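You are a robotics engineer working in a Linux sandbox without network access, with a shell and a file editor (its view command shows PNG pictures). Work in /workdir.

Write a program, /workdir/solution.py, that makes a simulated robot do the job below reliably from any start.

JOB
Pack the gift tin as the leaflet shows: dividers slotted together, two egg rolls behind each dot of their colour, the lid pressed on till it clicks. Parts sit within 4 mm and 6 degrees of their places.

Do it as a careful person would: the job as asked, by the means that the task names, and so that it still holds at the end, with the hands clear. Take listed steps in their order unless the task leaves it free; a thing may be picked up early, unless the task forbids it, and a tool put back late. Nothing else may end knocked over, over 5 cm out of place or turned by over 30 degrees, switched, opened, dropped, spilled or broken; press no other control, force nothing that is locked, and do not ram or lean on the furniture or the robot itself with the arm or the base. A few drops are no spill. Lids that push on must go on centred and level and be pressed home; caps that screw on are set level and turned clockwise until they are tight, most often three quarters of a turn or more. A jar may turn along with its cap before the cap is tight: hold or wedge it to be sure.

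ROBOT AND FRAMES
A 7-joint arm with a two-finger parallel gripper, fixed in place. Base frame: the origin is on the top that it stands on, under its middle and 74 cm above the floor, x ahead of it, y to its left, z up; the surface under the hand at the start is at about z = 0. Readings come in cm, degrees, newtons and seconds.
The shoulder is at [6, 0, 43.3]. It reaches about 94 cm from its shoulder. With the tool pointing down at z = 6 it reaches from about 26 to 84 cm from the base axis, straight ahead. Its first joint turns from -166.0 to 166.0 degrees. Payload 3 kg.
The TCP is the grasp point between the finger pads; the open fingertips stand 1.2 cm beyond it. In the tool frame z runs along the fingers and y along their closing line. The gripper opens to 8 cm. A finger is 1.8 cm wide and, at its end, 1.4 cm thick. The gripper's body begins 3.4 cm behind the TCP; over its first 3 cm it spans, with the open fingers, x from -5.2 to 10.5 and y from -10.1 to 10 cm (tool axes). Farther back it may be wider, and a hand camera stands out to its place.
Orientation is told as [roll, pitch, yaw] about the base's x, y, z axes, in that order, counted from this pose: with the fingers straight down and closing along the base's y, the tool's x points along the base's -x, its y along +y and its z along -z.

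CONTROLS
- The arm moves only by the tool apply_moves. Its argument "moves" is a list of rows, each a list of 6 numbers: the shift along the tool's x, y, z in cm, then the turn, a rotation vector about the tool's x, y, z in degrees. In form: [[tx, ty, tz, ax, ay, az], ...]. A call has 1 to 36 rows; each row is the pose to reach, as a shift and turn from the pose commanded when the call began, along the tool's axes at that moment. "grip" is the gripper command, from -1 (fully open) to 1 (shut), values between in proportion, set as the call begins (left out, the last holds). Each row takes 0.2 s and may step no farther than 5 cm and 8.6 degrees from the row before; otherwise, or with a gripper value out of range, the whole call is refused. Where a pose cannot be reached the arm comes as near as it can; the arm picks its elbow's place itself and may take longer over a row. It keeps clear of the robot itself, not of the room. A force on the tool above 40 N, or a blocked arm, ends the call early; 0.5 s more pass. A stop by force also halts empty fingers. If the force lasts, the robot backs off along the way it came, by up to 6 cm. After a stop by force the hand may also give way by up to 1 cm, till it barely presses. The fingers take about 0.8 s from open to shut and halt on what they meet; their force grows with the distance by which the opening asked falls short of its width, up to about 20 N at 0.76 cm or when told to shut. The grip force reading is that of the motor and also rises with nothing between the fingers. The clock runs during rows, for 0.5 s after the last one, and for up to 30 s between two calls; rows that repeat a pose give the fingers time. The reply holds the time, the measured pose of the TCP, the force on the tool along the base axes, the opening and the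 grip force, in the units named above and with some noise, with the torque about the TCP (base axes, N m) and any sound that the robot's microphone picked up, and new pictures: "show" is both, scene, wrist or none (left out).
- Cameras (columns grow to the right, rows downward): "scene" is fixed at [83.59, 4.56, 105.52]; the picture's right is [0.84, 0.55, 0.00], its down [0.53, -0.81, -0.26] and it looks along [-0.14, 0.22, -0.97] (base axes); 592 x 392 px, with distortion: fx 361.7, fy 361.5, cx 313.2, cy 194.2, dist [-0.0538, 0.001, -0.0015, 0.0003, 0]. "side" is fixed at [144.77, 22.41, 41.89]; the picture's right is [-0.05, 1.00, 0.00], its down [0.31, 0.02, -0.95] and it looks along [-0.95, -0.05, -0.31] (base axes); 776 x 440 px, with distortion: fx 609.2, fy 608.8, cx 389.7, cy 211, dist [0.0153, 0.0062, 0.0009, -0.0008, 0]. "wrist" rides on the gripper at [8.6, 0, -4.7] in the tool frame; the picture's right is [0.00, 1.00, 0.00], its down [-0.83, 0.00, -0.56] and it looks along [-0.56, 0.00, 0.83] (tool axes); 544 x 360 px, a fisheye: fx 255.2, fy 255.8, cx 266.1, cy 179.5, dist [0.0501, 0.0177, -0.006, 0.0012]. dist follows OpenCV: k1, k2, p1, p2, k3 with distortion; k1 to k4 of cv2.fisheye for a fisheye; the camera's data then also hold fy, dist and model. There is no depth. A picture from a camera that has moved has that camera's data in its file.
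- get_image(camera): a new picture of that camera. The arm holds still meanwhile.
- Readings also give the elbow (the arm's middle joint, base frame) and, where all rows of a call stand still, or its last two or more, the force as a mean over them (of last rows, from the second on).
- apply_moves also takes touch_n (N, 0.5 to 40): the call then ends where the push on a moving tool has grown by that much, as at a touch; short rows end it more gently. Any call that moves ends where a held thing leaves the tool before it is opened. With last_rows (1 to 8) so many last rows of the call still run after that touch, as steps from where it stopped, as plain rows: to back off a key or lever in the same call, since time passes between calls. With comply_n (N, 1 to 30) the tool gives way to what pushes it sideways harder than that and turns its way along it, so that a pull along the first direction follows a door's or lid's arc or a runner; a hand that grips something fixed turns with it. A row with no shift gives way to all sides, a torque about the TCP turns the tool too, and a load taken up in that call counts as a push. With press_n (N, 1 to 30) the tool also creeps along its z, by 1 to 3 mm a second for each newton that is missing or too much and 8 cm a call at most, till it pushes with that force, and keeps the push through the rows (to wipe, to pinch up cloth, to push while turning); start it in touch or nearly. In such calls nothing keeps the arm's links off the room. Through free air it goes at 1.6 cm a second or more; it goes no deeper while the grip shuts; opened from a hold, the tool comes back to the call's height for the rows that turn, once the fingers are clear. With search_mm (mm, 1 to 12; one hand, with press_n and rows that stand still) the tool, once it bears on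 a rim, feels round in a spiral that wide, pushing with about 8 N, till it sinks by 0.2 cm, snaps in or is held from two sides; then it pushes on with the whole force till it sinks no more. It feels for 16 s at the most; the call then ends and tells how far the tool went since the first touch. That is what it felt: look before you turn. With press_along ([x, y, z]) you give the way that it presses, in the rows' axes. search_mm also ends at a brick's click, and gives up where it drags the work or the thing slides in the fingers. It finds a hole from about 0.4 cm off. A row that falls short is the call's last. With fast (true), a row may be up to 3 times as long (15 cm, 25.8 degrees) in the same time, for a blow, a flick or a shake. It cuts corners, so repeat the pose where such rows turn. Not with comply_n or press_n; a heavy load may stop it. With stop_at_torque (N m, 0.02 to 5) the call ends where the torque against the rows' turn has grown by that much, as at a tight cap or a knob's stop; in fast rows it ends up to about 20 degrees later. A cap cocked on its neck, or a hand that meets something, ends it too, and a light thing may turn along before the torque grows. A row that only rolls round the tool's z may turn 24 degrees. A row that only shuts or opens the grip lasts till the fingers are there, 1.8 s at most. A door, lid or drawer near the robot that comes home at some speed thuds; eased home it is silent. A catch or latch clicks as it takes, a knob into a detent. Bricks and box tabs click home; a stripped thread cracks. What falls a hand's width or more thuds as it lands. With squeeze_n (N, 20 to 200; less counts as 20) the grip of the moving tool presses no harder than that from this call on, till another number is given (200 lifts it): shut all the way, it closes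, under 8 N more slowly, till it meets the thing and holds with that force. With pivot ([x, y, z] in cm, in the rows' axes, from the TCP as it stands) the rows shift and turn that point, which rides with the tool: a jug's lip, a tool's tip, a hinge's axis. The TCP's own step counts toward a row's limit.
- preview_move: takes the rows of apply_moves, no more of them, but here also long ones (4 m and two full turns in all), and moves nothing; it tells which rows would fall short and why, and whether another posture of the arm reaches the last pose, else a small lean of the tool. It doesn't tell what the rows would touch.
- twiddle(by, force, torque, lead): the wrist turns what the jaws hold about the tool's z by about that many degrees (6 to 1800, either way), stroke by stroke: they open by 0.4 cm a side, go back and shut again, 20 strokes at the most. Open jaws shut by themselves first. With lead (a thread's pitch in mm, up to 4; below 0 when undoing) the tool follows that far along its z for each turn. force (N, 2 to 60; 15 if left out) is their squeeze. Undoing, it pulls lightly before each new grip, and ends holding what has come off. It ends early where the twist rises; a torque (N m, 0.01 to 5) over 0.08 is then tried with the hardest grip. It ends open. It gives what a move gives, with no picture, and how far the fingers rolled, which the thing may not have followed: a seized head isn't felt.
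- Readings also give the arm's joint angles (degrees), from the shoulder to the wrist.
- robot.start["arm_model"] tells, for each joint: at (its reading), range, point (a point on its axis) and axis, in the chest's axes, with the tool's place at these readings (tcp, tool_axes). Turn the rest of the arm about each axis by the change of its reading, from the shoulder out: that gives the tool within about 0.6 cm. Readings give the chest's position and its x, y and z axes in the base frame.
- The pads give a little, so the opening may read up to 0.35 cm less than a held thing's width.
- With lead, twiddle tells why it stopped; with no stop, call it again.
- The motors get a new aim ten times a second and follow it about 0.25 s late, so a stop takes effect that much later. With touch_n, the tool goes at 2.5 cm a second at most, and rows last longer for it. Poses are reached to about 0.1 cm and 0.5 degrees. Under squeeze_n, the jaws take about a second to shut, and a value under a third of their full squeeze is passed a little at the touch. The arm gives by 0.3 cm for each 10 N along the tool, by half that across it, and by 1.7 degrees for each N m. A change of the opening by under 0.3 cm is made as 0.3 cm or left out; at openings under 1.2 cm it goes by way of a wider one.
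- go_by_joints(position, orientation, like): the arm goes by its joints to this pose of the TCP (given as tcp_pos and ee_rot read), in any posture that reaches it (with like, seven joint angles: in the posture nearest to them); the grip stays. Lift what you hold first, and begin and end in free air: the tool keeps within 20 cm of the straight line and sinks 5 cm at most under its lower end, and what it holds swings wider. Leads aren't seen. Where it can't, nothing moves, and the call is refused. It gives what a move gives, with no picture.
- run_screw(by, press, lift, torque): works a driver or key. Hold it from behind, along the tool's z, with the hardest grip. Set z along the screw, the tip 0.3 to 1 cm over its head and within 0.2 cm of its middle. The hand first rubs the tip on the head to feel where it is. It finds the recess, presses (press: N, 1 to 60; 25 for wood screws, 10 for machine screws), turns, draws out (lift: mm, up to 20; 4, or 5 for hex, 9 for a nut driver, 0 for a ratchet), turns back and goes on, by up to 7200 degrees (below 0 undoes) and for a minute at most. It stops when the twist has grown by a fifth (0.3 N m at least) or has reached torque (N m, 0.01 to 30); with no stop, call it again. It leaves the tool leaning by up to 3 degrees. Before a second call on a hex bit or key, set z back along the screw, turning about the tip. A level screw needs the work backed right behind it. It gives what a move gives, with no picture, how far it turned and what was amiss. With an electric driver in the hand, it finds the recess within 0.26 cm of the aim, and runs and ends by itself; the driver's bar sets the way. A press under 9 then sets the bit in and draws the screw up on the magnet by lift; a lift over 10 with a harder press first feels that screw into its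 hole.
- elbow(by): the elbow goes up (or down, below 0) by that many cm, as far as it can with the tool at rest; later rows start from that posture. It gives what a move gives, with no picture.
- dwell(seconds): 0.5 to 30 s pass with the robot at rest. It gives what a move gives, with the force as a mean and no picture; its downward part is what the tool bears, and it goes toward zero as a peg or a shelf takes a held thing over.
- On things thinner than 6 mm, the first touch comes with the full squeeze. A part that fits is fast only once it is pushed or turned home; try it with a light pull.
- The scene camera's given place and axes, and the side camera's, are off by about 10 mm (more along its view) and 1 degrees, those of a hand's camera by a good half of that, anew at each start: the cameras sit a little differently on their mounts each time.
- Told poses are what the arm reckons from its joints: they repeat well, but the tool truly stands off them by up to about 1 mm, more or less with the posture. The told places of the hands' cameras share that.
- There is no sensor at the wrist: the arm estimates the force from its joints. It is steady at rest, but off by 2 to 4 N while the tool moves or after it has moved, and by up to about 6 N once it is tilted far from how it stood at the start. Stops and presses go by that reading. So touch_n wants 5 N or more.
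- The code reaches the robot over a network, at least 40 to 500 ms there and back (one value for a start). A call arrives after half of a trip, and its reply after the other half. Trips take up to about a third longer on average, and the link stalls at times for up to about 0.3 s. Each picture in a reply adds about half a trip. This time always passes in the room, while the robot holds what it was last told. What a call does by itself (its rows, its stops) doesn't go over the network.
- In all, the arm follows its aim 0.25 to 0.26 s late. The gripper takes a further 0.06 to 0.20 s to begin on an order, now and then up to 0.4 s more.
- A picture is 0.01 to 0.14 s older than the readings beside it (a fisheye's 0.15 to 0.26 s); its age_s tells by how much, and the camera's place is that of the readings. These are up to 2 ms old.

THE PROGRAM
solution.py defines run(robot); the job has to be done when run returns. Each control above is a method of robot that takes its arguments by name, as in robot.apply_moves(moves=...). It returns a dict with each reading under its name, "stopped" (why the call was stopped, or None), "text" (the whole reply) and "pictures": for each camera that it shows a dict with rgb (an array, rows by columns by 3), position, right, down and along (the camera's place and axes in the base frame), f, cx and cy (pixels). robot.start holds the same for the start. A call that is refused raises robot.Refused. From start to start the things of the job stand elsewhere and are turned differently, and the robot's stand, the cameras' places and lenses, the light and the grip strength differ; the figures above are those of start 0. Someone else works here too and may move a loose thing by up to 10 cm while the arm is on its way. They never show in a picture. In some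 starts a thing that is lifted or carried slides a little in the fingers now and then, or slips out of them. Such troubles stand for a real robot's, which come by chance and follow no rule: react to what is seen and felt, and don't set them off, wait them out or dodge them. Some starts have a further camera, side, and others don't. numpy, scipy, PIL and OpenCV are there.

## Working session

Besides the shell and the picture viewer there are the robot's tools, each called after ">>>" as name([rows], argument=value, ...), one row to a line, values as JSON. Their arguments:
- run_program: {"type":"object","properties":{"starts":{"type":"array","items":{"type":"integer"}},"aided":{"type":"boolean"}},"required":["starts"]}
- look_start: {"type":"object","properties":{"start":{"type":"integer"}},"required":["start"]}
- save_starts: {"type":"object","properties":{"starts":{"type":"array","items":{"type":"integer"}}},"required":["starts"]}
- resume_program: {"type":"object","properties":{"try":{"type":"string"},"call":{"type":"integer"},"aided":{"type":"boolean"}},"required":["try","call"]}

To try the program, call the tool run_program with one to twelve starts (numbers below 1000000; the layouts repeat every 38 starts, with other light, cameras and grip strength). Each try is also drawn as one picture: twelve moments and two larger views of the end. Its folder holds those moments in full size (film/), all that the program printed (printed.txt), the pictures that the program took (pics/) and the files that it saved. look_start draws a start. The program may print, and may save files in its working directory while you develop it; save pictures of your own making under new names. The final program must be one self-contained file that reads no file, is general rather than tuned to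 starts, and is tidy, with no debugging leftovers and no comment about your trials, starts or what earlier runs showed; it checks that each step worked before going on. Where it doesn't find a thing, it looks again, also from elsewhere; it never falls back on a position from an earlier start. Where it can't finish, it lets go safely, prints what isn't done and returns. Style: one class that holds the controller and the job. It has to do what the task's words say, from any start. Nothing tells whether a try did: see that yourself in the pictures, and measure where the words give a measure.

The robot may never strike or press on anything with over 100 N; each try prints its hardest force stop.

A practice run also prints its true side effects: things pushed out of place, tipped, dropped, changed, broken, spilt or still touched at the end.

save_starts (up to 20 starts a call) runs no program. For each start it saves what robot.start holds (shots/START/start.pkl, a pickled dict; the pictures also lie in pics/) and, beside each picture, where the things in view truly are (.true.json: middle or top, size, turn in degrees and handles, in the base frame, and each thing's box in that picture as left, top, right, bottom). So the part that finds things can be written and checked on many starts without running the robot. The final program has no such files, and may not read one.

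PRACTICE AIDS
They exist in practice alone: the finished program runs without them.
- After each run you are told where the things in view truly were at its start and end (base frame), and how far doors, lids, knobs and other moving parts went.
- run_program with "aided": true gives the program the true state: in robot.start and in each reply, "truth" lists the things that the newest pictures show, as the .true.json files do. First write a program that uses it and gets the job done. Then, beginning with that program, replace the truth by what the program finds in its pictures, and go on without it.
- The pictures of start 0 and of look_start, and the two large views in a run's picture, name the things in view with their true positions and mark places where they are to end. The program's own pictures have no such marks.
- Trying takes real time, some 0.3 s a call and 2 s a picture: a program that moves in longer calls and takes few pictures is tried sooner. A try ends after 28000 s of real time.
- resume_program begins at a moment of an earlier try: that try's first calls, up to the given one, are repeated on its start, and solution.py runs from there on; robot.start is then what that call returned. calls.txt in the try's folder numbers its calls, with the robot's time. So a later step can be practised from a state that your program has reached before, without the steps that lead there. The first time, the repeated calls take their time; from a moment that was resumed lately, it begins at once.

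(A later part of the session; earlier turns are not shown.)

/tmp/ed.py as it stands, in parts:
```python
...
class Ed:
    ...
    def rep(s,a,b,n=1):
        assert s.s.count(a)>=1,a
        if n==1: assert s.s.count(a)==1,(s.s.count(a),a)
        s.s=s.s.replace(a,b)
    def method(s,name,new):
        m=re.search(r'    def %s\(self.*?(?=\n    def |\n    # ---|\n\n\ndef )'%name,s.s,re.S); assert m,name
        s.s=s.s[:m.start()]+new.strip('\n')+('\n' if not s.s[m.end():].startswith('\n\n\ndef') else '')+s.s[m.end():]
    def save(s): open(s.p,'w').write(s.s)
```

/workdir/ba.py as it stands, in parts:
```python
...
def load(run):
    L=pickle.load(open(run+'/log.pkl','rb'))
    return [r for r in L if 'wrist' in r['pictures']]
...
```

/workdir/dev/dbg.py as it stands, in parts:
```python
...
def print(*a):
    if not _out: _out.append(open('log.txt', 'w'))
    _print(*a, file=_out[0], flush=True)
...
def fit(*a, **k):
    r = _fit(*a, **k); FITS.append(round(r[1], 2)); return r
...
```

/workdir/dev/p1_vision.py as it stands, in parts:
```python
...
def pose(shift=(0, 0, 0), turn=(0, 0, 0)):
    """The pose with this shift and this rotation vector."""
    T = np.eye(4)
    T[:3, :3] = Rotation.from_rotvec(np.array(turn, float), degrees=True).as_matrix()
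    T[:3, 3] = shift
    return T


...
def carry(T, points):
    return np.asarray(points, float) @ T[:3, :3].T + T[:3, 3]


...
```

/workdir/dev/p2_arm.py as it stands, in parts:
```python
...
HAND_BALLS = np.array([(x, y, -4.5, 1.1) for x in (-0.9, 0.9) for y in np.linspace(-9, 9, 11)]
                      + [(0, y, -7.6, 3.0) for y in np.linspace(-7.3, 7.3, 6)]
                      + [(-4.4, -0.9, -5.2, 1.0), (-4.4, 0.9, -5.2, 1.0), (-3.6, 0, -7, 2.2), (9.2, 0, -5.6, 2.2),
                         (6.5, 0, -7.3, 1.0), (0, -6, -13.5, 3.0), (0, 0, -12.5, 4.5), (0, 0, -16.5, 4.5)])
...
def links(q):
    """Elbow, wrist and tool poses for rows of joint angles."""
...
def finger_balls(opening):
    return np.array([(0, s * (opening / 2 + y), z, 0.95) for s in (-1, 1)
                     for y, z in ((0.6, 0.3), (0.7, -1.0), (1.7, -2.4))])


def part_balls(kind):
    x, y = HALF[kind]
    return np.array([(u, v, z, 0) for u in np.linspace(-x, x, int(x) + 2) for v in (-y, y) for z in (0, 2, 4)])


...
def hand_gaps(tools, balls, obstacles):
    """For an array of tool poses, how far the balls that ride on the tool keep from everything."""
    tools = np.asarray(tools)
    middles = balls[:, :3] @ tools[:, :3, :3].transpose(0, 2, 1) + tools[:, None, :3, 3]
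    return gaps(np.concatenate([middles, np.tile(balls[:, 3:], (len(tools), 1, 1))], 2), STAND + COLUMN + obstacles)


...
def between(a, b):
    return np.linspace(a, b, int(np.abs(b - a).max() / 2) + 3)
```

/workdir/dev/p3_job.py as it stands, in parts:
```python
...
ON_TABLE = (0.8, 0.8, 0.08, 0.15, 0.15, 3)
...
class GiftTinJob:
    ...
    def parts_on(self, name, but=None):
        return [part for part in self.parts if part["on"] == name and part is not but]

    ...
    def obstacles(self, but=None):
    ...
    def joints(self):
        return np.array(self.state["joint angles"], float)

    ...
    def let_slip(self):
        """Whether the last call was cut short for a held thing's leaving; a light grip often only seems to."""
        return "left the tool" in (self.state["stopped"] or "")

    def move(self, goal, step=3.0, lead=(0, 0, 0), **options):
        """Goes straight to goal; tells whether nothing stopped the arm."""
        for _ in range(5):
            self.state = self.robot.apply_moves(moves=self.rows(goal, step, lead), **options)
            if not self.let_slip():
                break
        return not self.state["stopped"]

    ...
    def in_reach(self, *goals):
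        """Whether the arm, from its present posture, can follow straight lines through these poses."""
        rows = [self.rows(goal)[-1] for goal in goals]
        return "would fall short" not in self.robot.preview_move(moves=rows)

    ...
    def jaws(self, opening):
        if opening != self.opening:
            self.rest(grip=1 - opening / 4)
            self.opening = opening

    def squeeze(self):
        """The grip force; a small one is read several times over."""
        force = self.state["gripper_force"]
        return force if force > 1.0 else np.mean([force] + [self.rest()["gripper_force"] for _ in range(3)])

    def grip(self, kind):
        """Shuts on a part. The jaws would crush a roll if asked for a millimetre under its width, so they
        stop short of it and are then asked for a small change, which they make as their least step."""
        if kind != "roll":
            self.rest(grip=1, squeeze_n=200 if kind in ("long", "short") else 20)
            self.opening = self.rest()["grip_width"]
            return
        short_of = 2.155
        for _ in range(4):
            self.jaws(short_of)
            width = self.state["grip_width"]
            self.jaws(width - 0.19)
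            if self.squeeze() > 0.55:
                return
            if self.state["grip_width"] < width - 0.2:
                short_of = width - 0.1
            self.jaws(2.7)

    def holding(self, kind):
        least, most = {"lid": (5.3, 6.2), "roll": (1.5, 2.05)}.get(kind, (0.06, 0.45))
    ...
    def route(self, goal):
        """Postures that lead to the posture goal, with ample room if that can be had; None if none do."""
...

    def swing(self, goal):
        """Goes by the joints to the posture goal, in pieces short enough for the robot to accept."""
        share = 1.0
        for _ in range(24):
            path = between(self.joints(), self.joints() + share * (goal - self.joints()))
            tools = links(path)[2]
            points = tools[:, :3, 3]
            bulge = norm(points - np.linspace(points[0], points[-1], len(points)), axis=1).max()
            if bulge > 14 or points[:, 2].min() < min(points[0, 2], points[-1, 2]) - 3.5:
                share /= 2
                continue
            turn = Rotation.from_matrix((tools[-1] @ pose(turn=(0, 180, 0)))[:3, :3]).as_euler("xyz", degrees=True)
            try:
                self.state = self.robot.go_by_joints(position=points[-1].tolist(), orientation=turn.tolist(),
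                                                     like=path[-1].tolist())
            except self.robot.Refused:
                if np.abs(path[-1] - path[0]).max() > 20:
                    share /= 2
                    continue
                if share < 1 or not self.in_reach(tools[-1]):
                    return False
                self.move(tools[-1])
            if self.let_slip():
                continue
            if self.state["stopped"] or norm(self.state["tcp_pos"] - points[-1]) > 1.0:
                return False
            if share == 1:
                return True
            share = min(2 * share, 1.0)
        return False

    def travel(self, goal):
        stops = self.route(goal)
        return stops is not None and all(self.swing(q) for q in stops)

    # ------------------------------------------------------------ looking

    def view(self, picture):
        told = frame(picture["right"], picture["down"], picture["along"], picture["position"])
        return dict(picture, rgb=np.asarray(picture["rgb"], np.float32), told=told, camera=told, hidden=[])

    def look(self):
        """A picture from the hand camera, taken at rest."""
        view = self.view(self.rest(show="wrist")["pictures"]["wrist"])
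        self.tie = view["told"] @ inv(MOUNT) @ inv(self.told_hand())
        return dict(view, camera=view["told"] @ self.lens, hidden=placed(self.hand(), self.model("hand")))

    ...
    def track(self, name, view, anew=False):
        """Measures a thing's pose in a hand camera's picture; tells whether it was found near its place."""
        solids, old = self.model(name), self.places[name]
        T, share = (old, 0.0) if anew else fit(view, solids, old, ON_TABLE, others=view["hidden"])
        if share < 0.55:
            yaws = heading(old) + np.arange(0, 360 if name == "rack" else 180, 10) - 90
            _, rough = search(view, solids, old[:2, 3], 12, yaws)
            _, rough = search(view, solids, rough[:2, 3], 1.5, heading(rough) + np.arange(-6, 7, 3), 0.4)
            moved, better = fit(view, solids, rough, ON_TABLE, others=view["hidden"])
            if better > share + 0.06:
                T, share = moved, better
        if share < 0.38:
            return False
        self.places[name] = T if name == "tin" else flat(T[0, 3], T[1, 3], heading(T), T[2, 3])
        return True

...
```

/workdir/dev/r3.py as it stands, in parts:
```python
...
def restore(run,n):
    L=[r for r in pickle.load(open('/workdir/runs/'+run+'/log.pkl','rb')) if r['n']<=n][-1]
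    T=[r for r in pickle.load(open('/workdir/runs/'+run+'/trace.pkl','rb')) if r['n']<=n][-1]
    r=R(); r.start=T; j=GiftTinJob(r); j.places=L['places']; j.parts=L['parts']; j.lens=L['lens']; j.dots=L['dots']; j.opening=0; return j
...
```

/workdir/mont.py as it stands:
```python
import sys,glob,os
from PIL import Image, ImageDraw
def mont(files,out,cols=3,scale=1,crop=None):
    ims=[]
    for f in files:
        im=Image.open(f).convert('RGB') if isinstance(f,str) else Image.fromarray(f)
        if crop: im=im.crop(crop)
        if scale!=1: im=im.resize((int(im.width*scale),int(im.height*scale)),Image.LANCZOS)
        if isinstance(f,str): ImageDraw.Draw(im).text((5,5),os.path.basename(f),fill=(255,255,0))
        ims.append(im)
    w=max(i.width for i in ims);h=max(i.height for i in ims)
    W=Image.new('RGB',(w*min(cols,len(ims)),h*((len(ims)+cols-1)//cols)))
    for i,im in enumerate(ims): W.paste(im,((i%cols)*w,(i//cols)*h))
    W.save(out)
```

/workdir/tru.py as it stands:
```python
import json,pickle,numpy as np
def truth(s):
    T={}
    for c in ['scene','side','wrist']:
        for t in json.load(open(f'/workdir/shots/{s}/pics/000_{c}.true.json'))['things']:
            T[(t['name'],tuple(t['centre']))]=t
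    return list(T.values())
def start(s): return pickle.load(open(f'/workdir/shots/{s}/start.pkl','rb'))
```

```bash
cd /workdir; cat dev/util.py; cat dev/p2_arm.py; python - <<'E'
import sys; sys.path.insert(0,'dev')
import pickle,numpy as np
np.set_printoptions(precision=2,suppress=True,linewidth=200)
for r in pickle.load(open('runs/026_start27/trace.pkl','rb')):
    if 185<=r['n']<=199:
        tr=[t for t in r.get('truth',[]) if 'short' in t['name']]
        t=min(tr,key=lambda t:np.linalg.norm(np.array(t['centre'])[:2]-r['tcp_pos'][:2])) if tr else None
        print(r['n'],r['name'][:5],np.array(r['tcp_pos']),np.array(r['ee_rot']).round(),np.array(r['force']),r['grip_width'],(r['stopped'] or '')[:30],t and (t['centre'],t['yaw'],t['tilt']))
from PIL import Image
import glob
L=pickle.load(open('runs/026_start27/log.pkl','rb')); a=[r for r in L if r['n']==198][0]['pic']['rgb']
L=pickle.load(open('runs/026_start11/log.pkl','rb')); b=[r for r in L if r['n']==531][0]['pic']['rgb']
Image.fromarray(np.hstack([np.asarray(a),np.asarray(b)]).astype('uint8')).resize((1632,540)).save('v/a.png')
E
```

```text
import sys,pickle,time
sys.path[:0]=['/workdir','/workdir/dev']
import glob as _g
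for _f in sorted(_g.glob('/workdir/dev/p[0-9]_*.py')): exec(compile(open(_f).read(),_f,'exec'))
from mont import mont
from tru import truth,start
np.set_printoptions(precision=2,suppress=True,linewidth=200)
def mkview(p,h=None):
    v=dict(p); v['rgb']=np.asarray(p['rgb'],np.float32); v['told']=frame(p['right'],p['down'],p['along'],p['position'])
    v['camera']=v['told'] if h is None else v['told']@pose(h[:3],h[3:]); return v
def logs(run,cam='wrist'):
    return [r for r in pickle.load(open('/workdir/runs/'+run+'/log.pkl','rb')) if cam in r['pictures']]
H0=np.array([0.01,-0.64,-0.63,0.38,0.35,0.01])
def draw(view,solids,T,s=3,pad=15,others=(),reach=1.5):
    match=match_edges(view,solids,T,reach,others)
    im=cv2.resize(np.clip(view['rgb']*1.2,0,255).astype(np.uint8),None,fx=s,fy=s,interpolation=cv2.INTER_CUBIC)
    uv=project(view,carry(T,match[0])); m=misses(view,match,T)
    for (u,v),w,e in zip(uv,match[3],m):
        c=(0,0,255) if w<0.3 else (0,255,0) if abs(e)<0.5 else (255,255,0) if abs(e)<1 else (255,0,0)
        cv2.circle(im,(int((u+.5)*s*16-8),int((v+.5)*s*16-8)),16,c,-1,cv2.LINE_AA,4)
    if not len(uv): return im
    a=np.maximum(uv.min(0)-pad,0).astype(int)*s;b=(uv.max(0)+pad).astype(int)*s
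    return im[a[1]:b[1],a[0]:b[0]]
ARR=['green tea','plain','strawberry','black sesame','cocoa','cocoa','black sesame','plain','green tea','strawberry']
LAY={**pickle.load(open('/workdir/dev/lay0.pkl','rb')),**pickle.load(open('/workdir/dev/lay1.pkl','rb'))}
# ---------------------------------------------------------------- the arm

SHOULDER, UPPER_ARM, FOREARM, WRIST = np.array([(6, 0, 43.3), (8.25, 0, 31.6), (-8.25, 0, 38.4), (-8.8, 0, 20.7)])
RANGES = np.array([(-164, 164), (-99, 99), (-164, 164), (33, 174), (-164, 164), (-33, 179), (-209, 119)], float)
HAND_BALLS = np.array([(x, y, -4.5, 1.1) for x in (-0.9, 0.9) for y in np.linspace(-9, 9, 11)]
                      + [(0, y, -7.6, 3.0) for y in np.linspace(-7.3, 7.3, 6)]
                      + [(-4.4, -0.9, -5.2, 1.0), (-4.4, 0.9, -5.2, 1.0), (-3.6, 0, -7, 2.2), (9.2, 0, -5.6, 2.2),
                         (6.5, 0, -7.3, 1.0), (0, -6, -13.5, 3.0), (0, 0, -12.5, 4.5), (0, 0, -16.5, 4.5)])


def spin(axis, angles):
    """Rotation matrices about the y (1) or z (2) axis, for an array of angles."""
    c, s = np.cos(np.radians(angles)), np.sin(np.radians(angles))
    i, j = (axis + 1) % 3, (axis + 2) % 3
    R = np.zeros(np.shape(angles) + (3, 3))
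    R[..., axis, axis], R[..., i, i], R[..., j, j], R[..., j, i], R[..., i, j] = 1, c, c, s, -s
    return R


def links(q):
    """Elbow, wrist and tool poses for rows of joint angles."""
    q = np.atleast_2d(q).T
    R = spin(2, q[0]) @ spin(1, q[1]) @ spin(2, q[2])
    elbow = SHOULDER + R @ UPPER_ARM
    R = R @ spin(1, q[3])
    wrist = elbow + R @ FOREARM
    R = R @ spin(2, q[4]) @ spin(1, q[5])
    tools = np.tile(np.eye(4), (len(R), 1, 1))
    tools[:, :3, 3], tools[:, :3, :3] = wrist + R @ WRIST, R @ spin(2, q[6])
    return elbow, wrist, tools


def postures(T):
    """Rows of joint angles that put the tool at pose T, with the last joint stepped through its range."""
    q7, wrist_side, shoulder_side = [a.ravel() for a in np.meshgrid(np.arange(-206, 118, 3.0), (1, -1), (1, -1))]
    R = T[:3, :3] @ spin(2, -q7)
    d = T[:3, 3] - R @ WRIST - SHOULDER
    bend = ((d ** 2).sum(1) - UPPER_ARM @ UPPER_ARM - FOREARM @ FOREARM) / (2 * norm(UPPER_ARM) * norm(FOREARM))
    straight = np.arctan2(UPPER_ARM[0], UPPER_ARM[2]) - np.arctan2(FOREARM[0], FOREARM[2])
    q4 = np.degrees(straight + np.arccos(np.clip(bend, -1, 1)))
    a, _, b = (spin(1, -q4) @ UPPER_ARM + FOREARM).T
    x, y, z = np.einsum("nij,ni->jn", R, d)
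    sine = -y / a
    cosine = wrist_side * np.sqrt(np.maximum(1 - sine ** 2, 0))
    q5 = np.degrees(np.arctan2(sine, cosine))
    q6 = (np.degrees(np.arctan2(a * cosine, b) - np.arctan2(x, z)) + 90) % 360 - 90
    R = R @ spin(1, -q6) @ spin(2, -q5) @ spin(1, -q4)
    s = shoulder_side
    q1, q2, q3 = np.degrees([np.arctan2(s * R[:, 1, 2], s * R[:, 0, 2]), s * np.arccos(np.clip(R[:, 2, 2], -1, 1)),
                             np.arctan2(s * R[:, 2, 1], -s * R[:, 2, 0])])
    q = np.stack([q1, q2, q3, q4, q5, q6, q7], 1)
    return q[(np.abs(bend) < 1) & (np.abs(sine) < 1) & ((q > RANGES[:, 0] + 2) & (q < RANGES[:, 1] - 2)).all(1)]


def strain(q):
    """How awkward rows of joint angles are: near the ends of their ranges, twisted, or folded up."""
    q = np.atleast_2d(q)
    spare = np.minimum(q - RANGES[:, 0], RANGES[:, 1] - q)
    _, wrist, tools = links(q)
    flange = tools[:, :3, 3] - WRIST[2] * tools[:, :3, 2]
    crowded = sum(np.maximum(23 - norm((p - SHOULDER)[:, :2], axis=1), 0) for p in (wrist, flange))
    return ((3 * np.exp(-spare / 9)).sum(1) + (q[:, 2] / 90) ** 2 + (q[:, 4] / 90) ** 2
            + np.maximum(q[:, 3] - 163, 0) / 3 + 0.7 * crowded)


def obstacle(T, x, y, z, rounding=0.0):
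    span = limits(x, y, z)
    return np.r_[inv(T @ pose(span.mean(1)))[:3].ravel(), (span[:, 1] - span[:, 0]) / 2, rounding]


def gaps(balls, obstacles):
    """For each row of balls (x, y, z, radius), the least distance to the obstacles."""
    o = np.array(obstacles)
    back = o[:, :12].reshape(-1, 3, 4)
    local = (balls[..., :3] @ back[:, :, :3].reshape(-1, 3).T).reshape(balls.shape[:-1] + (-1, 3)) + back[:, :, 3]
    out = np.abs(local) - o[:, 12:15]
    distance = norm(np.maximum(out, 0), axis=-1) + np.minimum(out.max(-1), 0) - o[:, 15]
    return (distance - balls[..., 3:]).min((-2, -1))


def finger_balls(opening):
    return np.array([(0, s * (opening / 2 + y), z, 0.95) for s in (-1, 1)
                     for y, z in ((0.6, 0.3), (0.7, -1.0), (1.7, -2.4))])


def part_balls(kind):
    x, y = HALF[kind]
    return np.array([(u, v, z, 0) for u in np.linspace(-x, x, int(x) + 2) for v in (-y, y) for z in (0, 2, 4)])


STAND = [obstacle(pose(), 200, 200, (-20, 0)), obstacle(pose(), (-20, 14.5), (-14, 22), (0, 10)),
         obstacle(pose((-16.5, 17, 0)), 0, 0, (0, 150), 4.0)]
COLUMN = [obstacle(pose(), (-3, 6), 0.5, (10, 16), 6.8), obstacle(pose(), (6, 6), 0, (10, 44), 5.8)]


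def hand_gaps(tools, balls, obstacles):
    """For an array of tool poses, how far the balls that ride on the tool keep from everything."""
    tools = np.asarray(tools)
    middles = balls[:, :3] @ tools[:, :3, :3].transpose(0, 2, 1) + tools[:, None, :3, 3]
    return gaps(np.concatenate([middles, np.tile(balls[:, 3:], (len(tools), 1, 1))], 2), STAND + COLUMN + obstacles)


def arm_gaps(q, obstacles):
    """For rows of joint angles, how far the arm's links keep from the room."""
    elbow, wrist, tools = links(q)
    chain = [(tools[:, :3, 3] - WRIST[2] * tools[:, :3, 2], 6.0), (wrist, 8.5), ((2 * wrist + elbow) / 3, 8.5),
             ((wrist + 2 * elbow) / 3, 8.0), (elbow, 10.0), ((elbow + SHOULDER) / 2, 8.0)]
    return gaps(np.stack([np.c_[p, np.full(len(p), r)] for p, r in chain], 1), STAND + obstacles)


def between(a, b):
    return np.linspace(a, b, int(np.abs(b - a).max() / 2) + 3)


185 apply [33.75 12.13 17.64] [ -0.  22. -42.] [ 0.1  2.6 -0.1] 1.8  ([33.7, 12.3, 5.1], -42.0, 0)
186 apply [33.68 12.26 11.06] [ -0.  22. -42.] [ 2.8  0.8 -0.3] 1.8  ([33.7, 12.3, 5.1], -42.0, 0)
187 apply [33.71 12.29  7.44] [ -0.  22. -42.] [ 1.7 -0.2  0.2] 1.8  ([33.7, 12.3, 5.1], -42.0, 0)
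188 apply [33.7  12.29  7.37] [ -0.  22. -42.] [ 2.9  2.2 -0.6] 1.8  ([33.7, 12.3, 5.1], -42.0, 0)
189 apply [33.7  12.29  7.37] [ -0.  22. -42.] [ 2.9  2.1 -0.6] 0.17  ([33.7, 12.3, 5.1], -42.0, 0)
190 apply [33.7  12.29  7.37] [ -0.  22. -42.] [ 2.8  2.1 -0.6] 0.17  ([33.7, 12.3, 5.1], -42.0, 0)
191 apply [33.67 12.21 10.87] [ -0.  22. -42.] [ 2.5  0.6 -0.3] 0.17  ([33.7, 12.2, 8.5], -42.0, 0)
192 apply [33.72 12.24 17.65] [ -0.  22. -42.] [ 1.1 -0.2 -0.7] 0.17  ([33.7, 12.2, 15.3], -42.0, 0)
193 go_by [46.54 17.84 29.65] [  0.  22. -41.] [ 1.   1.9 -1.3] 0.17  ([46.6, 17.8, 27.3], -41.0, 0)
194 go_by [35.44  0.47 15.43] [-16.  40. -55.] [ 1.9  3.1 -0.8] 0.17  ([34.6, 0.6, 13.3], -48.0, 23)
195 go_by [ 35.57 -12.87  23.73] [ -0.  22. -45.] [ 0.7  1.2 -0.3] 0.17  ([35.0, -12.3, 21.5], -45.0, 18)
196 go_by [28.16 -9.7  18.8 ] [  0.  22. -45.] [ 1.1  1.7 -1.6] 0.17  ([27.6, -9.2, 16.6], -45.0, 18)
198 apply [28.18 -9.72 18.81] [  0.  22. -45.] [ 1.   1.5 -1.7] 0.17  ([27.7, -9.2, 16.6], -45.0, 18)
199 apply [28.14 -9.64 17.24] [  0.  22. -45.] [ 0.3 -0.1 -1.1] 0.17  ([27.6, -9.1, 15.0], -45.0, 18)
```

View /workdir/v/a.png

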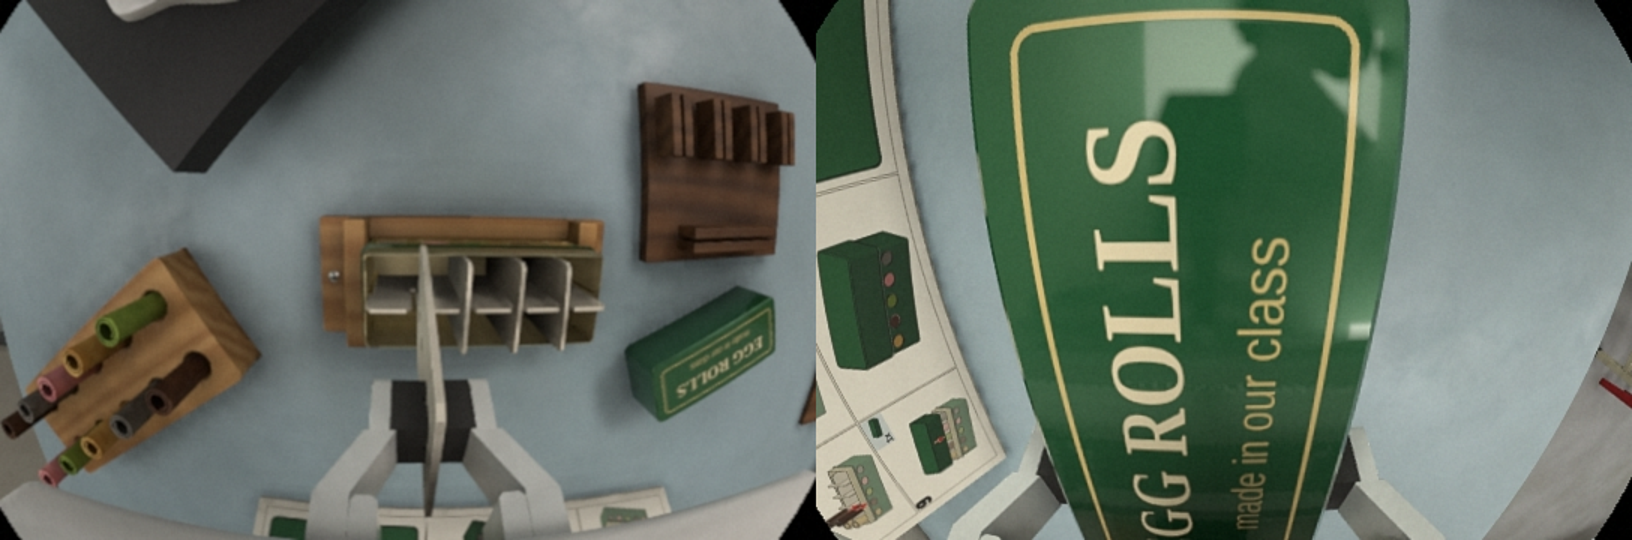

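```bash
cd /workdir/dev; python - <<'E'
from r3 import *
T=pickle.load(open('/workdir/runs/026_start27/trace.pkl','rb'))
R={r['n']:r for r in T}
for n in range(192,197): print(n,np.round(R[n]['args'].get('like',0)),np.array(R[n]['joint angles']).round(), R[n]['text'][:150].replace('\n',' '))
j=restore('026_start27',198)
ob=j.obstacles(); part=j.parts_on('hand')[0]
balls=np.vstack([HAND_BALLS,finger_balls(0.2),np.c_[carry(part["at"], part_balls(part["kind"])[:, :3]), part_balls(part["kind"])[:, 3]]])
for n in range(192,196):
    p=between(np.array(R[n]['joint angles']),np.array(R[n+1]['joint angles'])); t=links(p)[2]
    print(n,hand_gaps(t,balls,ob).round(1)[::3], t[::3,2,3].round(1))
p=between(np.array(R[193]['args']['like']),np.array(R[196]['args']['like'])); t=links(p)[2]
print(hand_gaps(t,balls,ob).round(1)[::3], t[::3,2,3].round(1))
# statistics of posture differences over all runs
import glob
for f in sorted(glob.glob('/workdir/runs/02[0-9]*/trace.pkl')):
    T=pickle.load(open(f,'rb')); d=[(r['n'],int(np.abs(np.array(r['joint angles'])-r['args']['like']).max()),int(r['args']['like'][1])) for r in T if r['name']=='go_by_joints']
    print(f[14:26],len(d),[x for x in d if x[1]>4])
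E
```

```text
192 0 [ 35.   2. -15. 163.  39.  32.  25.] clock: 302.1 tcp_pos: [33.72, 12.24, 17.65] ee_rot: [-0.1, 22.0, -41.6] force: [1.1, -0.2, -0.7] torque: [0.03, 0.26, 0.11] grip_width: 0.17 gripper_f
193 [ 82.   1. -65. 139.  24.  55.  43.] [ 33.   0. -15. 139.  23.  55.  43.] clock: 305.1 tcp_pos: [46.54, 17.84, 29.65] ee_rot: [0.1, 22.1, -41.3] force: [1.0, 1.9, -1.3] torque: [-0.06, 0.19, -0.02] grip_width: 0.17 gripper_f
194 [ 52.  31. -54. 144.  42.  71.   7.] [ 49.  29. -52. 144.  40.  69.   8.] clock: 306.9 tcp_pos: [35.44, 0.47, 15.43] ee_rot: [-16.5, 40.2, -54.7] force: [1.9, 3.1, -0.8] torque: [-0.28, 0.23, 0.3] grip_width: 0.17 gripper_fo
195 [ 70.  62. -93. 150.  61.  86. -29.] [ 70.  59. -92. 150.  60.  84. -28.] clock: 308.8 tcp_pos: [35.57, -12.87, 23.73] ee_rot: [-0.2, 22.1, -45.1] force: [0.7, 1.2, -0.3] torque: [-0.14, 0.18, 0.17] grip_width: 0.17 gripper_
196 [ 79.  59. -87. 164.  69.  78. -32.] [ 79.  57. -88. 164.  68.  76. -31.] clock: 309.9 tcp_pos: [28.16, -9.7, 18.8] ee_rot: [0.0, 22.2, -45.1] force: [1.1, 1.7, -1.6] torque: [-0.13, 0.18, 0.26] grip_width: 0.17 gripper_forc
192 [ 8.  10.1 12.5 15.1 18. ] [17.6 19.7 22.1 24.8 27.6]
193 [19.8 16.2 13.1 10.5  8.4  5.7  2.5] [29.6 26.1 23.  20.4 18.3 16.8 15.8]
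194 [1.2 0.4 0.3 0.6 2.2 3.8 5.7 7.8] [15.4 15.3 15.6 16.4 17.5 19.  20.8 23. ]
195 [8.7 6.2 4.4] [23.8 21.7 19.8]
[19.8 17.2 15.  13.  11.5  8.5  5.7  3.6  2.7  2.2  2.1  2.4  2.8  3.4] [29.6 27.  24.7 22.8 21.3 20.  19.1 18.5 18.  17.8 17.8 18.  18.3 18.8]
020_start25/ 20 [(11, 7, 12), (18, 11, -3)]
022_start11/ 42 [(7, 5, 8), (13, 27, -1), (108, 10, -1), (135, 8, -3), (157, 6, 0), (232, 5, 1)]
022_start16/ 55 [(10, 18, -1), (160, 5, 0), (171, 10, 1), (198, 5, -3), (262, 5, -2)]
022_start24/ 49 [(17, 5, -2), (96, 7, 11), (112, 5, -7), (206, 7, -1)]
022_start27/ 59 [(17, 20, 0), (49, 5, 5), (52, 6, 0), (101, 8, 1), (130, 18, 0), (187, 7, -2), (226, 10, 2)]
022_start3/t 40 [(11, 6, 18), (98, 6, 1)]
022_start30/ 68 [(30, 6, 2), (170, 5, 13), (211, 5, -2), (214, 12, -3)]
022_start31/ 18 [(23, 15, -2)]
022_start37/ 43 [(105, 13, 0)]
023_start16/ 48 [(10, 19, -1), (122, 8, -1), (172, 7, 0), (177, 10, 0), (202, 5, -3), (244, 5, -3), (257, 11, -4), (288, 11, -4)]
023_start21/ 86 [(19, 14, 0), (131, 7, 0), (262, 5, -1)]
023_start29/ 61 [(112, 8, -1), (120, 5, -1), (131, 6, -1), (166, 6, -7), (167, 5, 4), (212, 6, 0)]
023_start3/t 62 [(11, 8, 18), (426, 5, 10)]
024_start29/ 0 []
025_start29/ 17 []
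026_start11/ 69 [(13, 28, -1), (170, 11, -2), (173, 57, 0), (310, 12, 0), (336, 5, 4), (393, 5, -6)]
026_start16/ 48 [(10, 18, -1), (95, 5, 10), (177, 7, 0), (182, 8, 0), (452, 5, -3), (485, 6, -4)]
026_start27/ 55 [(4, 5, 1), (17, 25, 0), (29, 5, -68), (53, 7, 0), (162, 12, -2), (164, 9, 4), (183, 9, 1), (193, 49, 0), (238, 6, 0), (239, 5, 1)]
026_start30/ 68 [(4, 5, 3), (31, 6, -5), (94, 5, 6), (114, 13, -1), (159, 5, 5)]
026_start31/ 58 [(10, 5, 4), (23, 10, -2), (170, 10, -1)]
026_start5/t 79 [(47, 5, 0)]
```

```bash
cd /tmp; cat ed.py; cat > e1.py <<'E'
from ed import Ed
e=Ed('p3_job.py')
e.rep('''            width = self.state["grip_width"]
            self.jaws(width - 0.19)
            if self.squeeze() > 0.55:
                return
            if self.state["grip_width"] < width - 0.2:
                short_of = width - 0.1
            self.jaws(2.7)
''','''            width = self.state["grip_width"]
            for change in (0.19, 0.22, 0.25, 0.28):
                if self.state["grip_width"] > width - 0.1:
                    self.jaws(width - change)
            if self.squeeze() > 0.55:
                return
            short_of = width - 0.1
            self.jaws(2.7)
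''')
e.method('swing','''    def swing(self, goal):
        """Goes by the joints toward the posture goal, as far as the robot accepts in one piece.
        Gives the posture that it aimed at, or None if it did not get there."""
        for share in 0.5 ** np.arange(7):
            path = between(self.joints(), self.joints() + share * (goal - self.joints()))
            tools = links(path)[2]
            points = tools[:, :3, 3]
            bulge = norm(points - np.linspace(points[0], points[-1], len(points)), axis=1).max()
            if bulge > 14 or points[:, 2].min() < min(points[0, 2], points[-1, 2]) - 3.5:
                continue
            turn = Rotation.from_matrix((tools[-1] @ pose(turn=(0, 180, 0)))[:3, :3]).as_euler("xyz", degrees=True)
            try:
                self.state = self.robot.go_by_joints(position=points[-1].tolist(), orientation=turn.tolist(),
                                                     like=path[-1].tolist())
            except self.robot.Refused:
                if np.abs(path[-1] - path[0]).max() > 20:
                    continue
                if share < 1 or not self.in_reach(tools[-1]):
                    return None
                self.move(tools[-1])
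            if self.let_slip():
                return self.joints()
            arrived = not self.state["stopped"] and norm(self.state["tcp_pos"] - points[-1]) < 1.0
            return path[-1] if arrived else None
        return None
''')
e.method('travel','''    def travel(self, goal):
        """Goes to the posture goal; plans anew whenever the arm takes another posture than the planned one."""
        stops = self.route(goal)
        for _ in range(30):
            aim = self.swing(stops[0]) if stops else None
            if aim is None:
                return False
            if np.allclose(aim, goal):
                return True
            if np.abs(self.joints() - aim).max() > 6:
                stops = self.route(goal)
            elif np.allclose(aim, stops[0]):
                stops.pop(0)
        return False
''')
e.rep('''        T, share = (old, 0.0) if anew else fit(view, solids, old, ON_TABLE, others=view["hidden"])
        if share < 0.55:
''','''        T, share = (old, 0.0) if anew else fit(view, solids, old, ON_TABLE, others=view["hidden"])
        if share < 0.55 and self.parts[-1]["on"] == "hand":
            return True    # the held lid hides the tin, which stays in its stand
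        if share < 0.55:
''')
e.save()
E
python e1.py; cd /workdir; dev/build.sh; cat dev/build.sh dev/sum.sh; grep -A3 "taken hand w 5" runs/0{08,23,26}_*/log.txt | cut -c1-250
```

```text
import re
class Ed:
    def __init__(s,p): s.p='/workdir/dev/'+p; s.s=open(s.p).read()
    def rep(s,a,b,n=1):
        assert s.s.count(a)>=1,a
        if n==1: assert s.s.count(a)==1,(s.s.count(a),a)
        s.s=s.s.replace(a,b)
    def method(s,name,new):
        m=re.search(r'    def %s\(self.*?(?=\n    def |\n    # ---|\n\n\ndef )'%name,s.s,re.S); assert m,name
        s.s=s.s[:m.start()]+new.strip('\n')+('\n' if not s.s[m.end():].startswith('\n\n\ndef') else '')+s.s[m.end():]
    def save(s): open(s.p,'w').write(s.s)
1329 solution.py
#!/bin/bash
cd /workdir
if [ "$1" = final ]; then cat dev/p[0-9]_*.py > solution.py; else cat dev/p[0-9]_*.py dev/dbg.py > solution.py; [ -n "$1" ] && cat "$1" >> solution.py; fi
python -c "import ast;ast.parse(open('solution.py').read())" && wc -l solution.py
#!/bin/bash
cd /workdir
for d in runs/$1*; do echo "== $d refusals $(grep -c REFUSED $d/log.txt) $(cat $d/hang.txt | head -3 | tr '\n' ' ')"; grep -E "Not done|Error|RECOVER|LOWER F|PRESS|stopped|blocked|no route|taken [^h]|False|None \[0" $d/log.txt | grep -v "TAKE" | cut -c1-${2:-170} | head -${3:-9}; done
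cd dev; timeout 200 python slide.py "$1*" | cut -c1-700
runs/023_start21/log.txt:[#511 t861] taken hand w 5.87 17.6 tilt 0 [ 0.07 -0.    2.9 ] [  21.   13.   25.  162.  -44.    8. -105.]
runs/023_start21/log.txt-[#515 t868] track tin  True [0.39, 0.0] [ 0.04 -0.05  0.    0.02 -0.03 -0.03]
runs/023_start21/log.txt-[#515 t868] in_hand [0.81] [ 0.01 -0.02 -0.01 -0.1  -0.07  0.02] | before true-belief [-0.11  0.09 -0.06] dyaw -0.2 tilt 0(0.3) | after true-belief [-0.12  0.1  -0.05] dyaw -0.3 tilt 0(0.2)
runs/023_start21/log.txt-  #520 apply t877 [-0.03 -0.05  0.3   0.   -0.    0.  ] p[48.14 21.72  9.24] F[1.2 0.4 1.6] w5.87/17.8 stopped in row 2: the force on the tool changed by as much as was asked; the commanded pos  
--
runs/023_start3/log.txt:[#438 t647] taken hand w 5.88 20.9 tilt 0 [-0.02 -0.    2.92] [  39.   25.   17.  138.  -21.   19. -114.]
runs/023_start3/log.txt-[#442 t652] track tin  True [0.51, 0.12] [-0.03 -0.01 -0.01 -0.01  0.03  0.  ]
runs/023_start3/log.txt-[#442 t652] in_hand [0.8] [ 0.06 -0.04 -0.02 -0.16 -0.22 -0.04] | before true-belief [ 0.13  0.08 -0.04] dyaw -0.3 tilt 0(0.4) | after true-belief [ 0.08  0.11 -0.02] dyaw -0.3 tilt 0(0.1)
runs/023_start3/log.txt-[#454 t670] track tin  True [0.77] [-0.06  0.05  0.09 -0.04 -0.14 -0.06]
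--
runs/026_start11/log.txt:[#527 t760] taken hand w 5.86 20.3 tilt 12 [-3.47 -0.    2.93] [ 59.  58.   4.  70. -11.  63. -25.]
runs/026_start11/log.txt-[#531 t765] track tin  False [0.0, 0.0] [ 0.  0.  0.  0. -0. -0.]
runs/026_start11/log.txt-[#533 t769] track tin anew False [0.03] [ 0.  0.  0.  0. -0. -0.]
runs/026_start11/log.txt-[#535 t773] track tin anew False [0.0] [ 0.  0.  0.  0. -0. -0.]
```

>>> run_program(starts=[30,16,31,27,11], aided=true)

```text
start 30: the program ran to its end; ended at 848 s after 589 calls; force stops 0; side effects: none; picture: runs/027_start30/film.png
truly, at the start (base frame, cm): long divider middle [24.5, 17.3, 5.1], turned -5.0 degrees; short divider middle [17.4, 9.4, 5.1], turned 85.0 degrees; short divider middle [21.6, 9.0, 5.1], turned 85.0 degrees; short divider middle [25.8, 8.6, 5.1], turned 85.0 degrees; short divider middle [30.0, 8.2, 5.1], turned 85.0 degrees; plain egg roll middle [75.0, 23.0, 5.1], turned -123.0 degrees; plain egg roll middle [68.2, 21.0, 5.1], turned -76.0 degrees; cocoa egg roll middle [79.8, 13.4, 5.1], turned -29.0 degrees; cocoa egg roll middle [67.3, 28.0, 5.1], turned 18.0 degrees; green tea egg roll middle [64.4, 23.5, 5.1], turned 65.0 degrees; green tea egg roll middle [78.9, 20.5, 5.1], turned 112.0 degrees; strawberry egg roll middle [72.1, 18.5, 5.1], turned 159.0 degrees; strawberry egg roll middle [82.7, 17.9, 5.1], turned -154.0 degrees; black sesame egg roll middle [71.2, 25.5, 5.1], turned -107.0 degrees; black sesame egg roll middle [75.9, 15.9, 5.1], turned -60.0 degrees; gift tin lid middle [20.3, 31.6, 2.2], turned -33.0 degrees
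truly, at the end (base frame, cm): long divider middle [48.0, 21.8, 5.4], turned 180.0 degrees; short divider middle [51.9, 21.7, 5.4], turned 91.0 degrees; short divider middle [49.3, 21.8, 5.4], turned 90.0 degrees; short divider middle [46.6, 21.8, 5.4], turned 90.0 degrees; short divider middle [44.0, 21.8, 5.4], turned 90.0 degrees; plain egg roll middle [42.5, 23.0, 5.8], turned -62.0 degrees; plain egg roll middle [42.6, 20.4, 5.8], turned -105.0 degrees; cocoa egg roll middle [45.3, 20.4, 5.8], turned -42.0 degrees; cocoa egg roll middle [45.3, 23.0, 5.8], turned 66.0 degrees; green tea egg roll middle [47.8, 20.3, 5.8], turned 53.0 degrees; green tea egg roll middle [47.9, 23.1, 5.8], turned 85.0 degrees; strawberry egg roll middle [50.5, 20.5, 5.8], turned -151.0 degrees; strawberry egg roll middle [50.5, 23.1, 5.8], turned 164.0 degrees; black sesame egg roll middle [53.1, 23.1, 5.8], turned -133.0 degrees; black sesame egg roll middle [53.2, 20.4, 5.8], turned -72.0 degrees; gift tin lid middle [18.6, 32.9, 2.2], turned -34.0 degrees

start 16: the program ran to its end; ended at 825 s after 567 calls; force stops 0; side effects: none; picture: runs/027_start16/film.png
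truly, at the start (base frame, cm): long divider middle [26.0, 59.0, 5.1], turned -87.0 degrees; short divider middle [17.3, 64.9, 5.1], turned 3.0 degrees; short divider middle [17.4, 60.7, 5.1], turned 3.0 degrees; short divider middle [17.6, 56.5, 5.1], turned 3.0 degrees; short divider middle [17.8, 52.3, 5.1], turned 3.0 degrees; plain egg roll middle [33.2, 8.0, 5.1], turned 158.0 degrees; plain egg roll middle [29.9, 14.3, 5.1], turned -155.0 degrees; cocoa egg roll middle [24.7, 1.5, 5.1], turned -108.0 degrees; cocoa egg roll middle [36.7, 16.5, 5.1], turned -61.0 degrees; green tea egg roll middle [31.7, 18.6, 5.1], turned -14.0 degrees; green tea egg roll middle [31.4, 3.8, 5.1], turned 33.0 degrees; strawberry egg roll middle [28.2, 10.1, 5.1], turned 80.0 degrees; strawberry egg roll middle [29.7, -0.5, 5.1], turned 127.0 degrees; black sesame egg roll middle [34.9, 12.3, 5.1], turned 174.0 degrees; black sesame egg roll middle [26.4, 5.8, 5.1], turned -139.0 degrees; gift tin lid middle [44.5, 62.2, 2.2], turned -93.0 degrees
truly, at the end (base frame, cm): long divider middle [26.9, 37.1, 5.4], turned -90.0 degrees; short divider middle [26.9, 41.1, 5.4], turned 0.0 degrees; short divider middle [27.0, 38.5, 5.4], turned 0.0 degrees; short divider middle [26.9, 35.8, 5.4], turned 0.0 degrees; short divider middle [26.9, 33.1, 5.4], turned 0.0 degrees; plain egg roll middle [28.2, 42.3, 5.8], turned -165.0 degrees; plain egg roll middle [25.6, 42.3, 5.8], turned -118.0 degrees; cocoa egg roll middle [25.6, 39.7, 5.8], turned -56.0 degrees; cocoa egg roll middle [28.2, 39.7, 5.8], turned -38.0 degrees; green tea egg roll middle [25.6, 37.1, 5.8], turned 9.0 degrees; green tea egg roll middle [28.2, 37.2, 5.8], turned 71.0 degrees; strawberry egg roll middle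 [25.5, 34.5, 5.8], turned 87.0 degrees; strawberry egg roll middle [28.3, 34.5, 5.8], turned 180.0 degrees; black sesame egg roll middle [28.2, 31.7, 5.8], turned -134.0 degrees; black sesame egg roll middle [25.7, 31.8, 5.8], turned -102.0 degrees; gift tin lid middle [26.9, 37.1, 8.5], turned -90.0 degrees

start 31: the program ran to its end; ended at 841 s after 589 calls; force stops 0; side effects: none; picture: runs/027_start31/film.png
truly, at the start (base frame, cm): long divider middle [27.8, 17.9, 5.1], turned -30.0 degrees; short divider middle [18.1, 13.6, 5.1], turned 60.0 degrees; short divider middle [21.8, 11.5, 5.1], turned 60.0 degrees; short divider middle [25.5, 9.5, 5.1], turned 60.0 degrees; short divider middle [29.1, 7.4, 5.1], turned 60.0 degrees; plain egg roll middle [79.3, 22.4, 5.1], turned -103.0 degrees; plain egg roll middle [73.7, 18.2, 5.1], turned -56.0 degrees; cocoa egg roll middle [87.1, 15.1, 5.1], turned -9.0 degrees; cocoa egg roll middle [70.4, 24.4, 5.1], turned 38.0 degrees; green tea egg roll middle [69.2, 19.2, 5.1], turned 85.0 degrees; green tea egg roll middle [83.8, 21.4, 5.1], turned 132.0 degrees; strawberry egg roll middle [78.2, 17.1, 5.1], turned 179.0 degrees; strawberry egg roll middle [88.3, 20.4, 5.1], turned -134.0 degrees; black sesame egg roll middle [74.9, 23.4, 5.1], turned -87.0 degrees; black sesame egg roll middle [82.6, 16.1, 5.1], turned -40.0 degrees; gift tin lid middle [22.3, 36.5, 2.2], turned 16.0 degrees
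truly, at the end (base frame, cm): long divider middle [48.1, 21.7, 5.4], turned 0.0 degrees; short divider middle [52.0, 21.7, 5.4], turned 90.0 degrees; short divider middle [49.4, 21.7, 5.4], turned -90.0 degrees; short divider middle [46.8, 21.7, 5.4], turned 90.0 degrees; short divider middle [44.2, 21.7, 5.4], turned 90.0 degrees; plain egg roll middle [42.8, 22.8, 5.8], turned -120.0 degrees; plain egg roll middle [42.8, 20.4, 5.8], turned -73.0 degrees; cocoa egg roll middle [45.4, 20.4, 5.8], turned -146.0 degrees; cocoa egg roll middle [45.5, 23.0, 5.8], turned 6.0 degrees; green tea egg roll middle [48.1, 20.5, 5.8], turned 128.0 degrees; green tea egg roll middle [48.1, 23.0, 5.8], turned 87.0 degrees; strawberry egg roll middle [50.7, 20.4, 5.8], turned 147.0 degrees; strawberry egg roll middle [50.7, 23.0, 5.8], turned 105.0 degrees; black sesame egg roll middle [53.3, 23.1, 5.8], turned -44.0 degrees; black sesame egg roll middle [53.3, 20.4, 5.8], turned -88.0 degrees; gift tin lid middle [48.1, 21.8, 8.5], turned 0.0 degrees

start 27: the program ran to its end; ended at 430 s after 297 calls; force stops 0; side effects: none; picture: runs/027_start27/film.png
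truly, at the start (base frame, cm): long divider middle [44.3, 11.3, 5.1], turned -132.0 degrees; short divider middle [42.1, 21.7, 5.1], turned -42.0 degrees; short divider middle [39.3, 18.5, 5.1], turned -42.0 degrees; short divider middle [36.5, 15.4, 5.1], turned -42.0 degrees; short divider middle [33.7, 12.2, 5.1], turned -42.0 degrees; plain egg roll middle [19.6, -34.1, 5.1], turned 168.0 degrees; plain egg roll middle [15.2, -28.5, 5.1], turned -145.0 degrees; cocoa egg roll middle [12.4, -42.0, 5.1], turned -98.0 degrees; cocoa egg roll middle [21.5, -25.1, 5.1], turned -51.0 degrees; green tea egg roll middle [16.2, -24.0, 5.1], turned -4.0 degrees; green tea egg roll middle [18.7, -38.6, 5.1], turned 43.0 degrees; strawberry egg roll middle [14.3, -33.0, 5.1], turned 90.0 degrees; strawberry egg roll middle [17.7, -43.1, 5.1], turned 137.0 degrees; black sesame egg roll middle [20.5, -29.6, 5.1], turned -176.0 degrees; black sesame egg roll middle [13.4, -37.5, 5.1], turned -129.0 degrees; gift tin lid middle [51.0, 4.0, 2.2], turned -112.0 degrees
truly, at the end (base frame, cm): long divider middle [31.0, -6.9, 5.4], turned 45.0 degrees; short divider middle [33.9, -4.2, 5.4], turned -45.0 degrees; short divider middle [31.9, -6.0, 5.4], turned -45.0 degrees; short divider middle [30.1, -7.9, 5.4], turned 134.0 degrees; short divider middle [28.2, -9.8, 5.4], turned -45.0 degrees; plain egg roll middle [19.6, -34.1, 5.1], turned 168.0 degrees; plain egg roll middle [15.2, -28.5, 5.1], turned -145.0 degrees; cocoa egg roll middle [12.4, -42.0, 5.1], turned -98.0 degrees; cocoa egg roll middle [21.5, -25.1, 5.1], turned -51.0 degrees; green tea egg roll middle [16.2, -24.0, 5.1], turned -4.0 degrees; green tea egg roll middle [18.7, -38.6, 5.1], turned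 43.0 degrees; strawberry egg roll middle [14.3, -33.0, 5.1], turned 90.0 degrees; strawberry egg roll middle [17.7, -43.1, 5.1], turned 137.0 degrees; black sesame egg roll middle [20.5, -29.6, 5.1], turned -176.0 degrees; black sesame egg roll middle [13.4, -37.5, 5.1], turned -129.0 degrees; gift tin lid middle [51.0, 4.0, 2.2], turned -112.0 degrees

start 11: the program ran to its end; ended at 800 s after 556 calls; force stops 0; side effects: none; picture: runs/027_start11/film.png
truly, at the start (base frame, cm): long divider middle [29.9, 59.8, 5.1], turned -116.0 degrees; short divider middle [25.1, 69.3, 5.1], turned -26.0 degrees; short divider middle [23.2, 65.5, 5.1], turned -26.0 degrees; short divider middle [21.3, 61.7, 5.1], turned -26.0 degrees; short divider middle [19.5, 58.0, 5.1], turned -26.0 degrees; plain egg roll middle [34.2, 5.4, 5.1], turned 152.0 degrees; plain egg roll middle [31.6, 12.0, 5.1], turned -161.0 degrees; cocoa egg roll middle [25.2, -0.2, 5.1], turned -114.0 degrees; cocoa egg roll middle [38.5, 13.6, 5.1], turned -67.0 degrees; green tea egg roll middle [33.7, 16.1, 5.1], turned -20.0 degrees; green tea egg roll middle [32.1, 1.3, 5.1], turned 27.0 degrees; strawberry egg roll middle [29.4, 7.9, 5.1], turned 74.0 degrees; strawberry egg roll middle [29.9, -2.7, 5.1], turned 121.0 degrees; black sesame egg roll middle [36.4, 9.5, 5.1], turned 168.0 degrees; black sesame egg roll middle [27.3, 3.9, 5.1], turned -145.0 degrees; gift tin lid middle [41.1, 58.9, 2.2], turned -87.0 degrees
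truly, at the end (base frame, cm): long divider middle [26.8, 37.0, 5.4], turned -90.0 degrees; short divider middle [26.8, 41.1, 5.4], turned 0.0 degrees; short divider middle [26.8, 38.4, 5.4], turned -1.0 degrees; short divider middle [26.8, 35.8, 5.4], turned 0.0 degrees; short divider middle [26.8, 33.0, 5.4], turned 0.0 degrees; plain egg roll middle [28.1, 42.4, 5.8], turned 180.0 degrees; plain egg roll middle [25.5, 42.3, 5.8], turned -118.0 degrees; cocoa egg roll middle [25.5, 39.7, 5.8], turned -60.0 degrees; cocoa egg roll middle [28.0, 39.7, 5.8], turned -39.0 degrees; green tea egg roll middle [25.5, 37.1, 5.8], turned 9.0 degrees; green tea egg roll middle [28.1, 37.0, 5.8], turned 55.0 degrees; strawberry egg roll middle [25.5, 34.4, 5.8], turned 87.0 degrees; strawberry egg roll middle [28.1, 34.4, 5.8], turned 180.0 degrees; black sesame egg roll middle [28.1, 31.7, 5.8], turned -149.0 degrees; black sesame egg roll middle [25.5, 31.8, 5.8], turned -118.0 degrees; gift tin lid middle [26.8, 37.1, 8.4], turned -90.0 degrees
```

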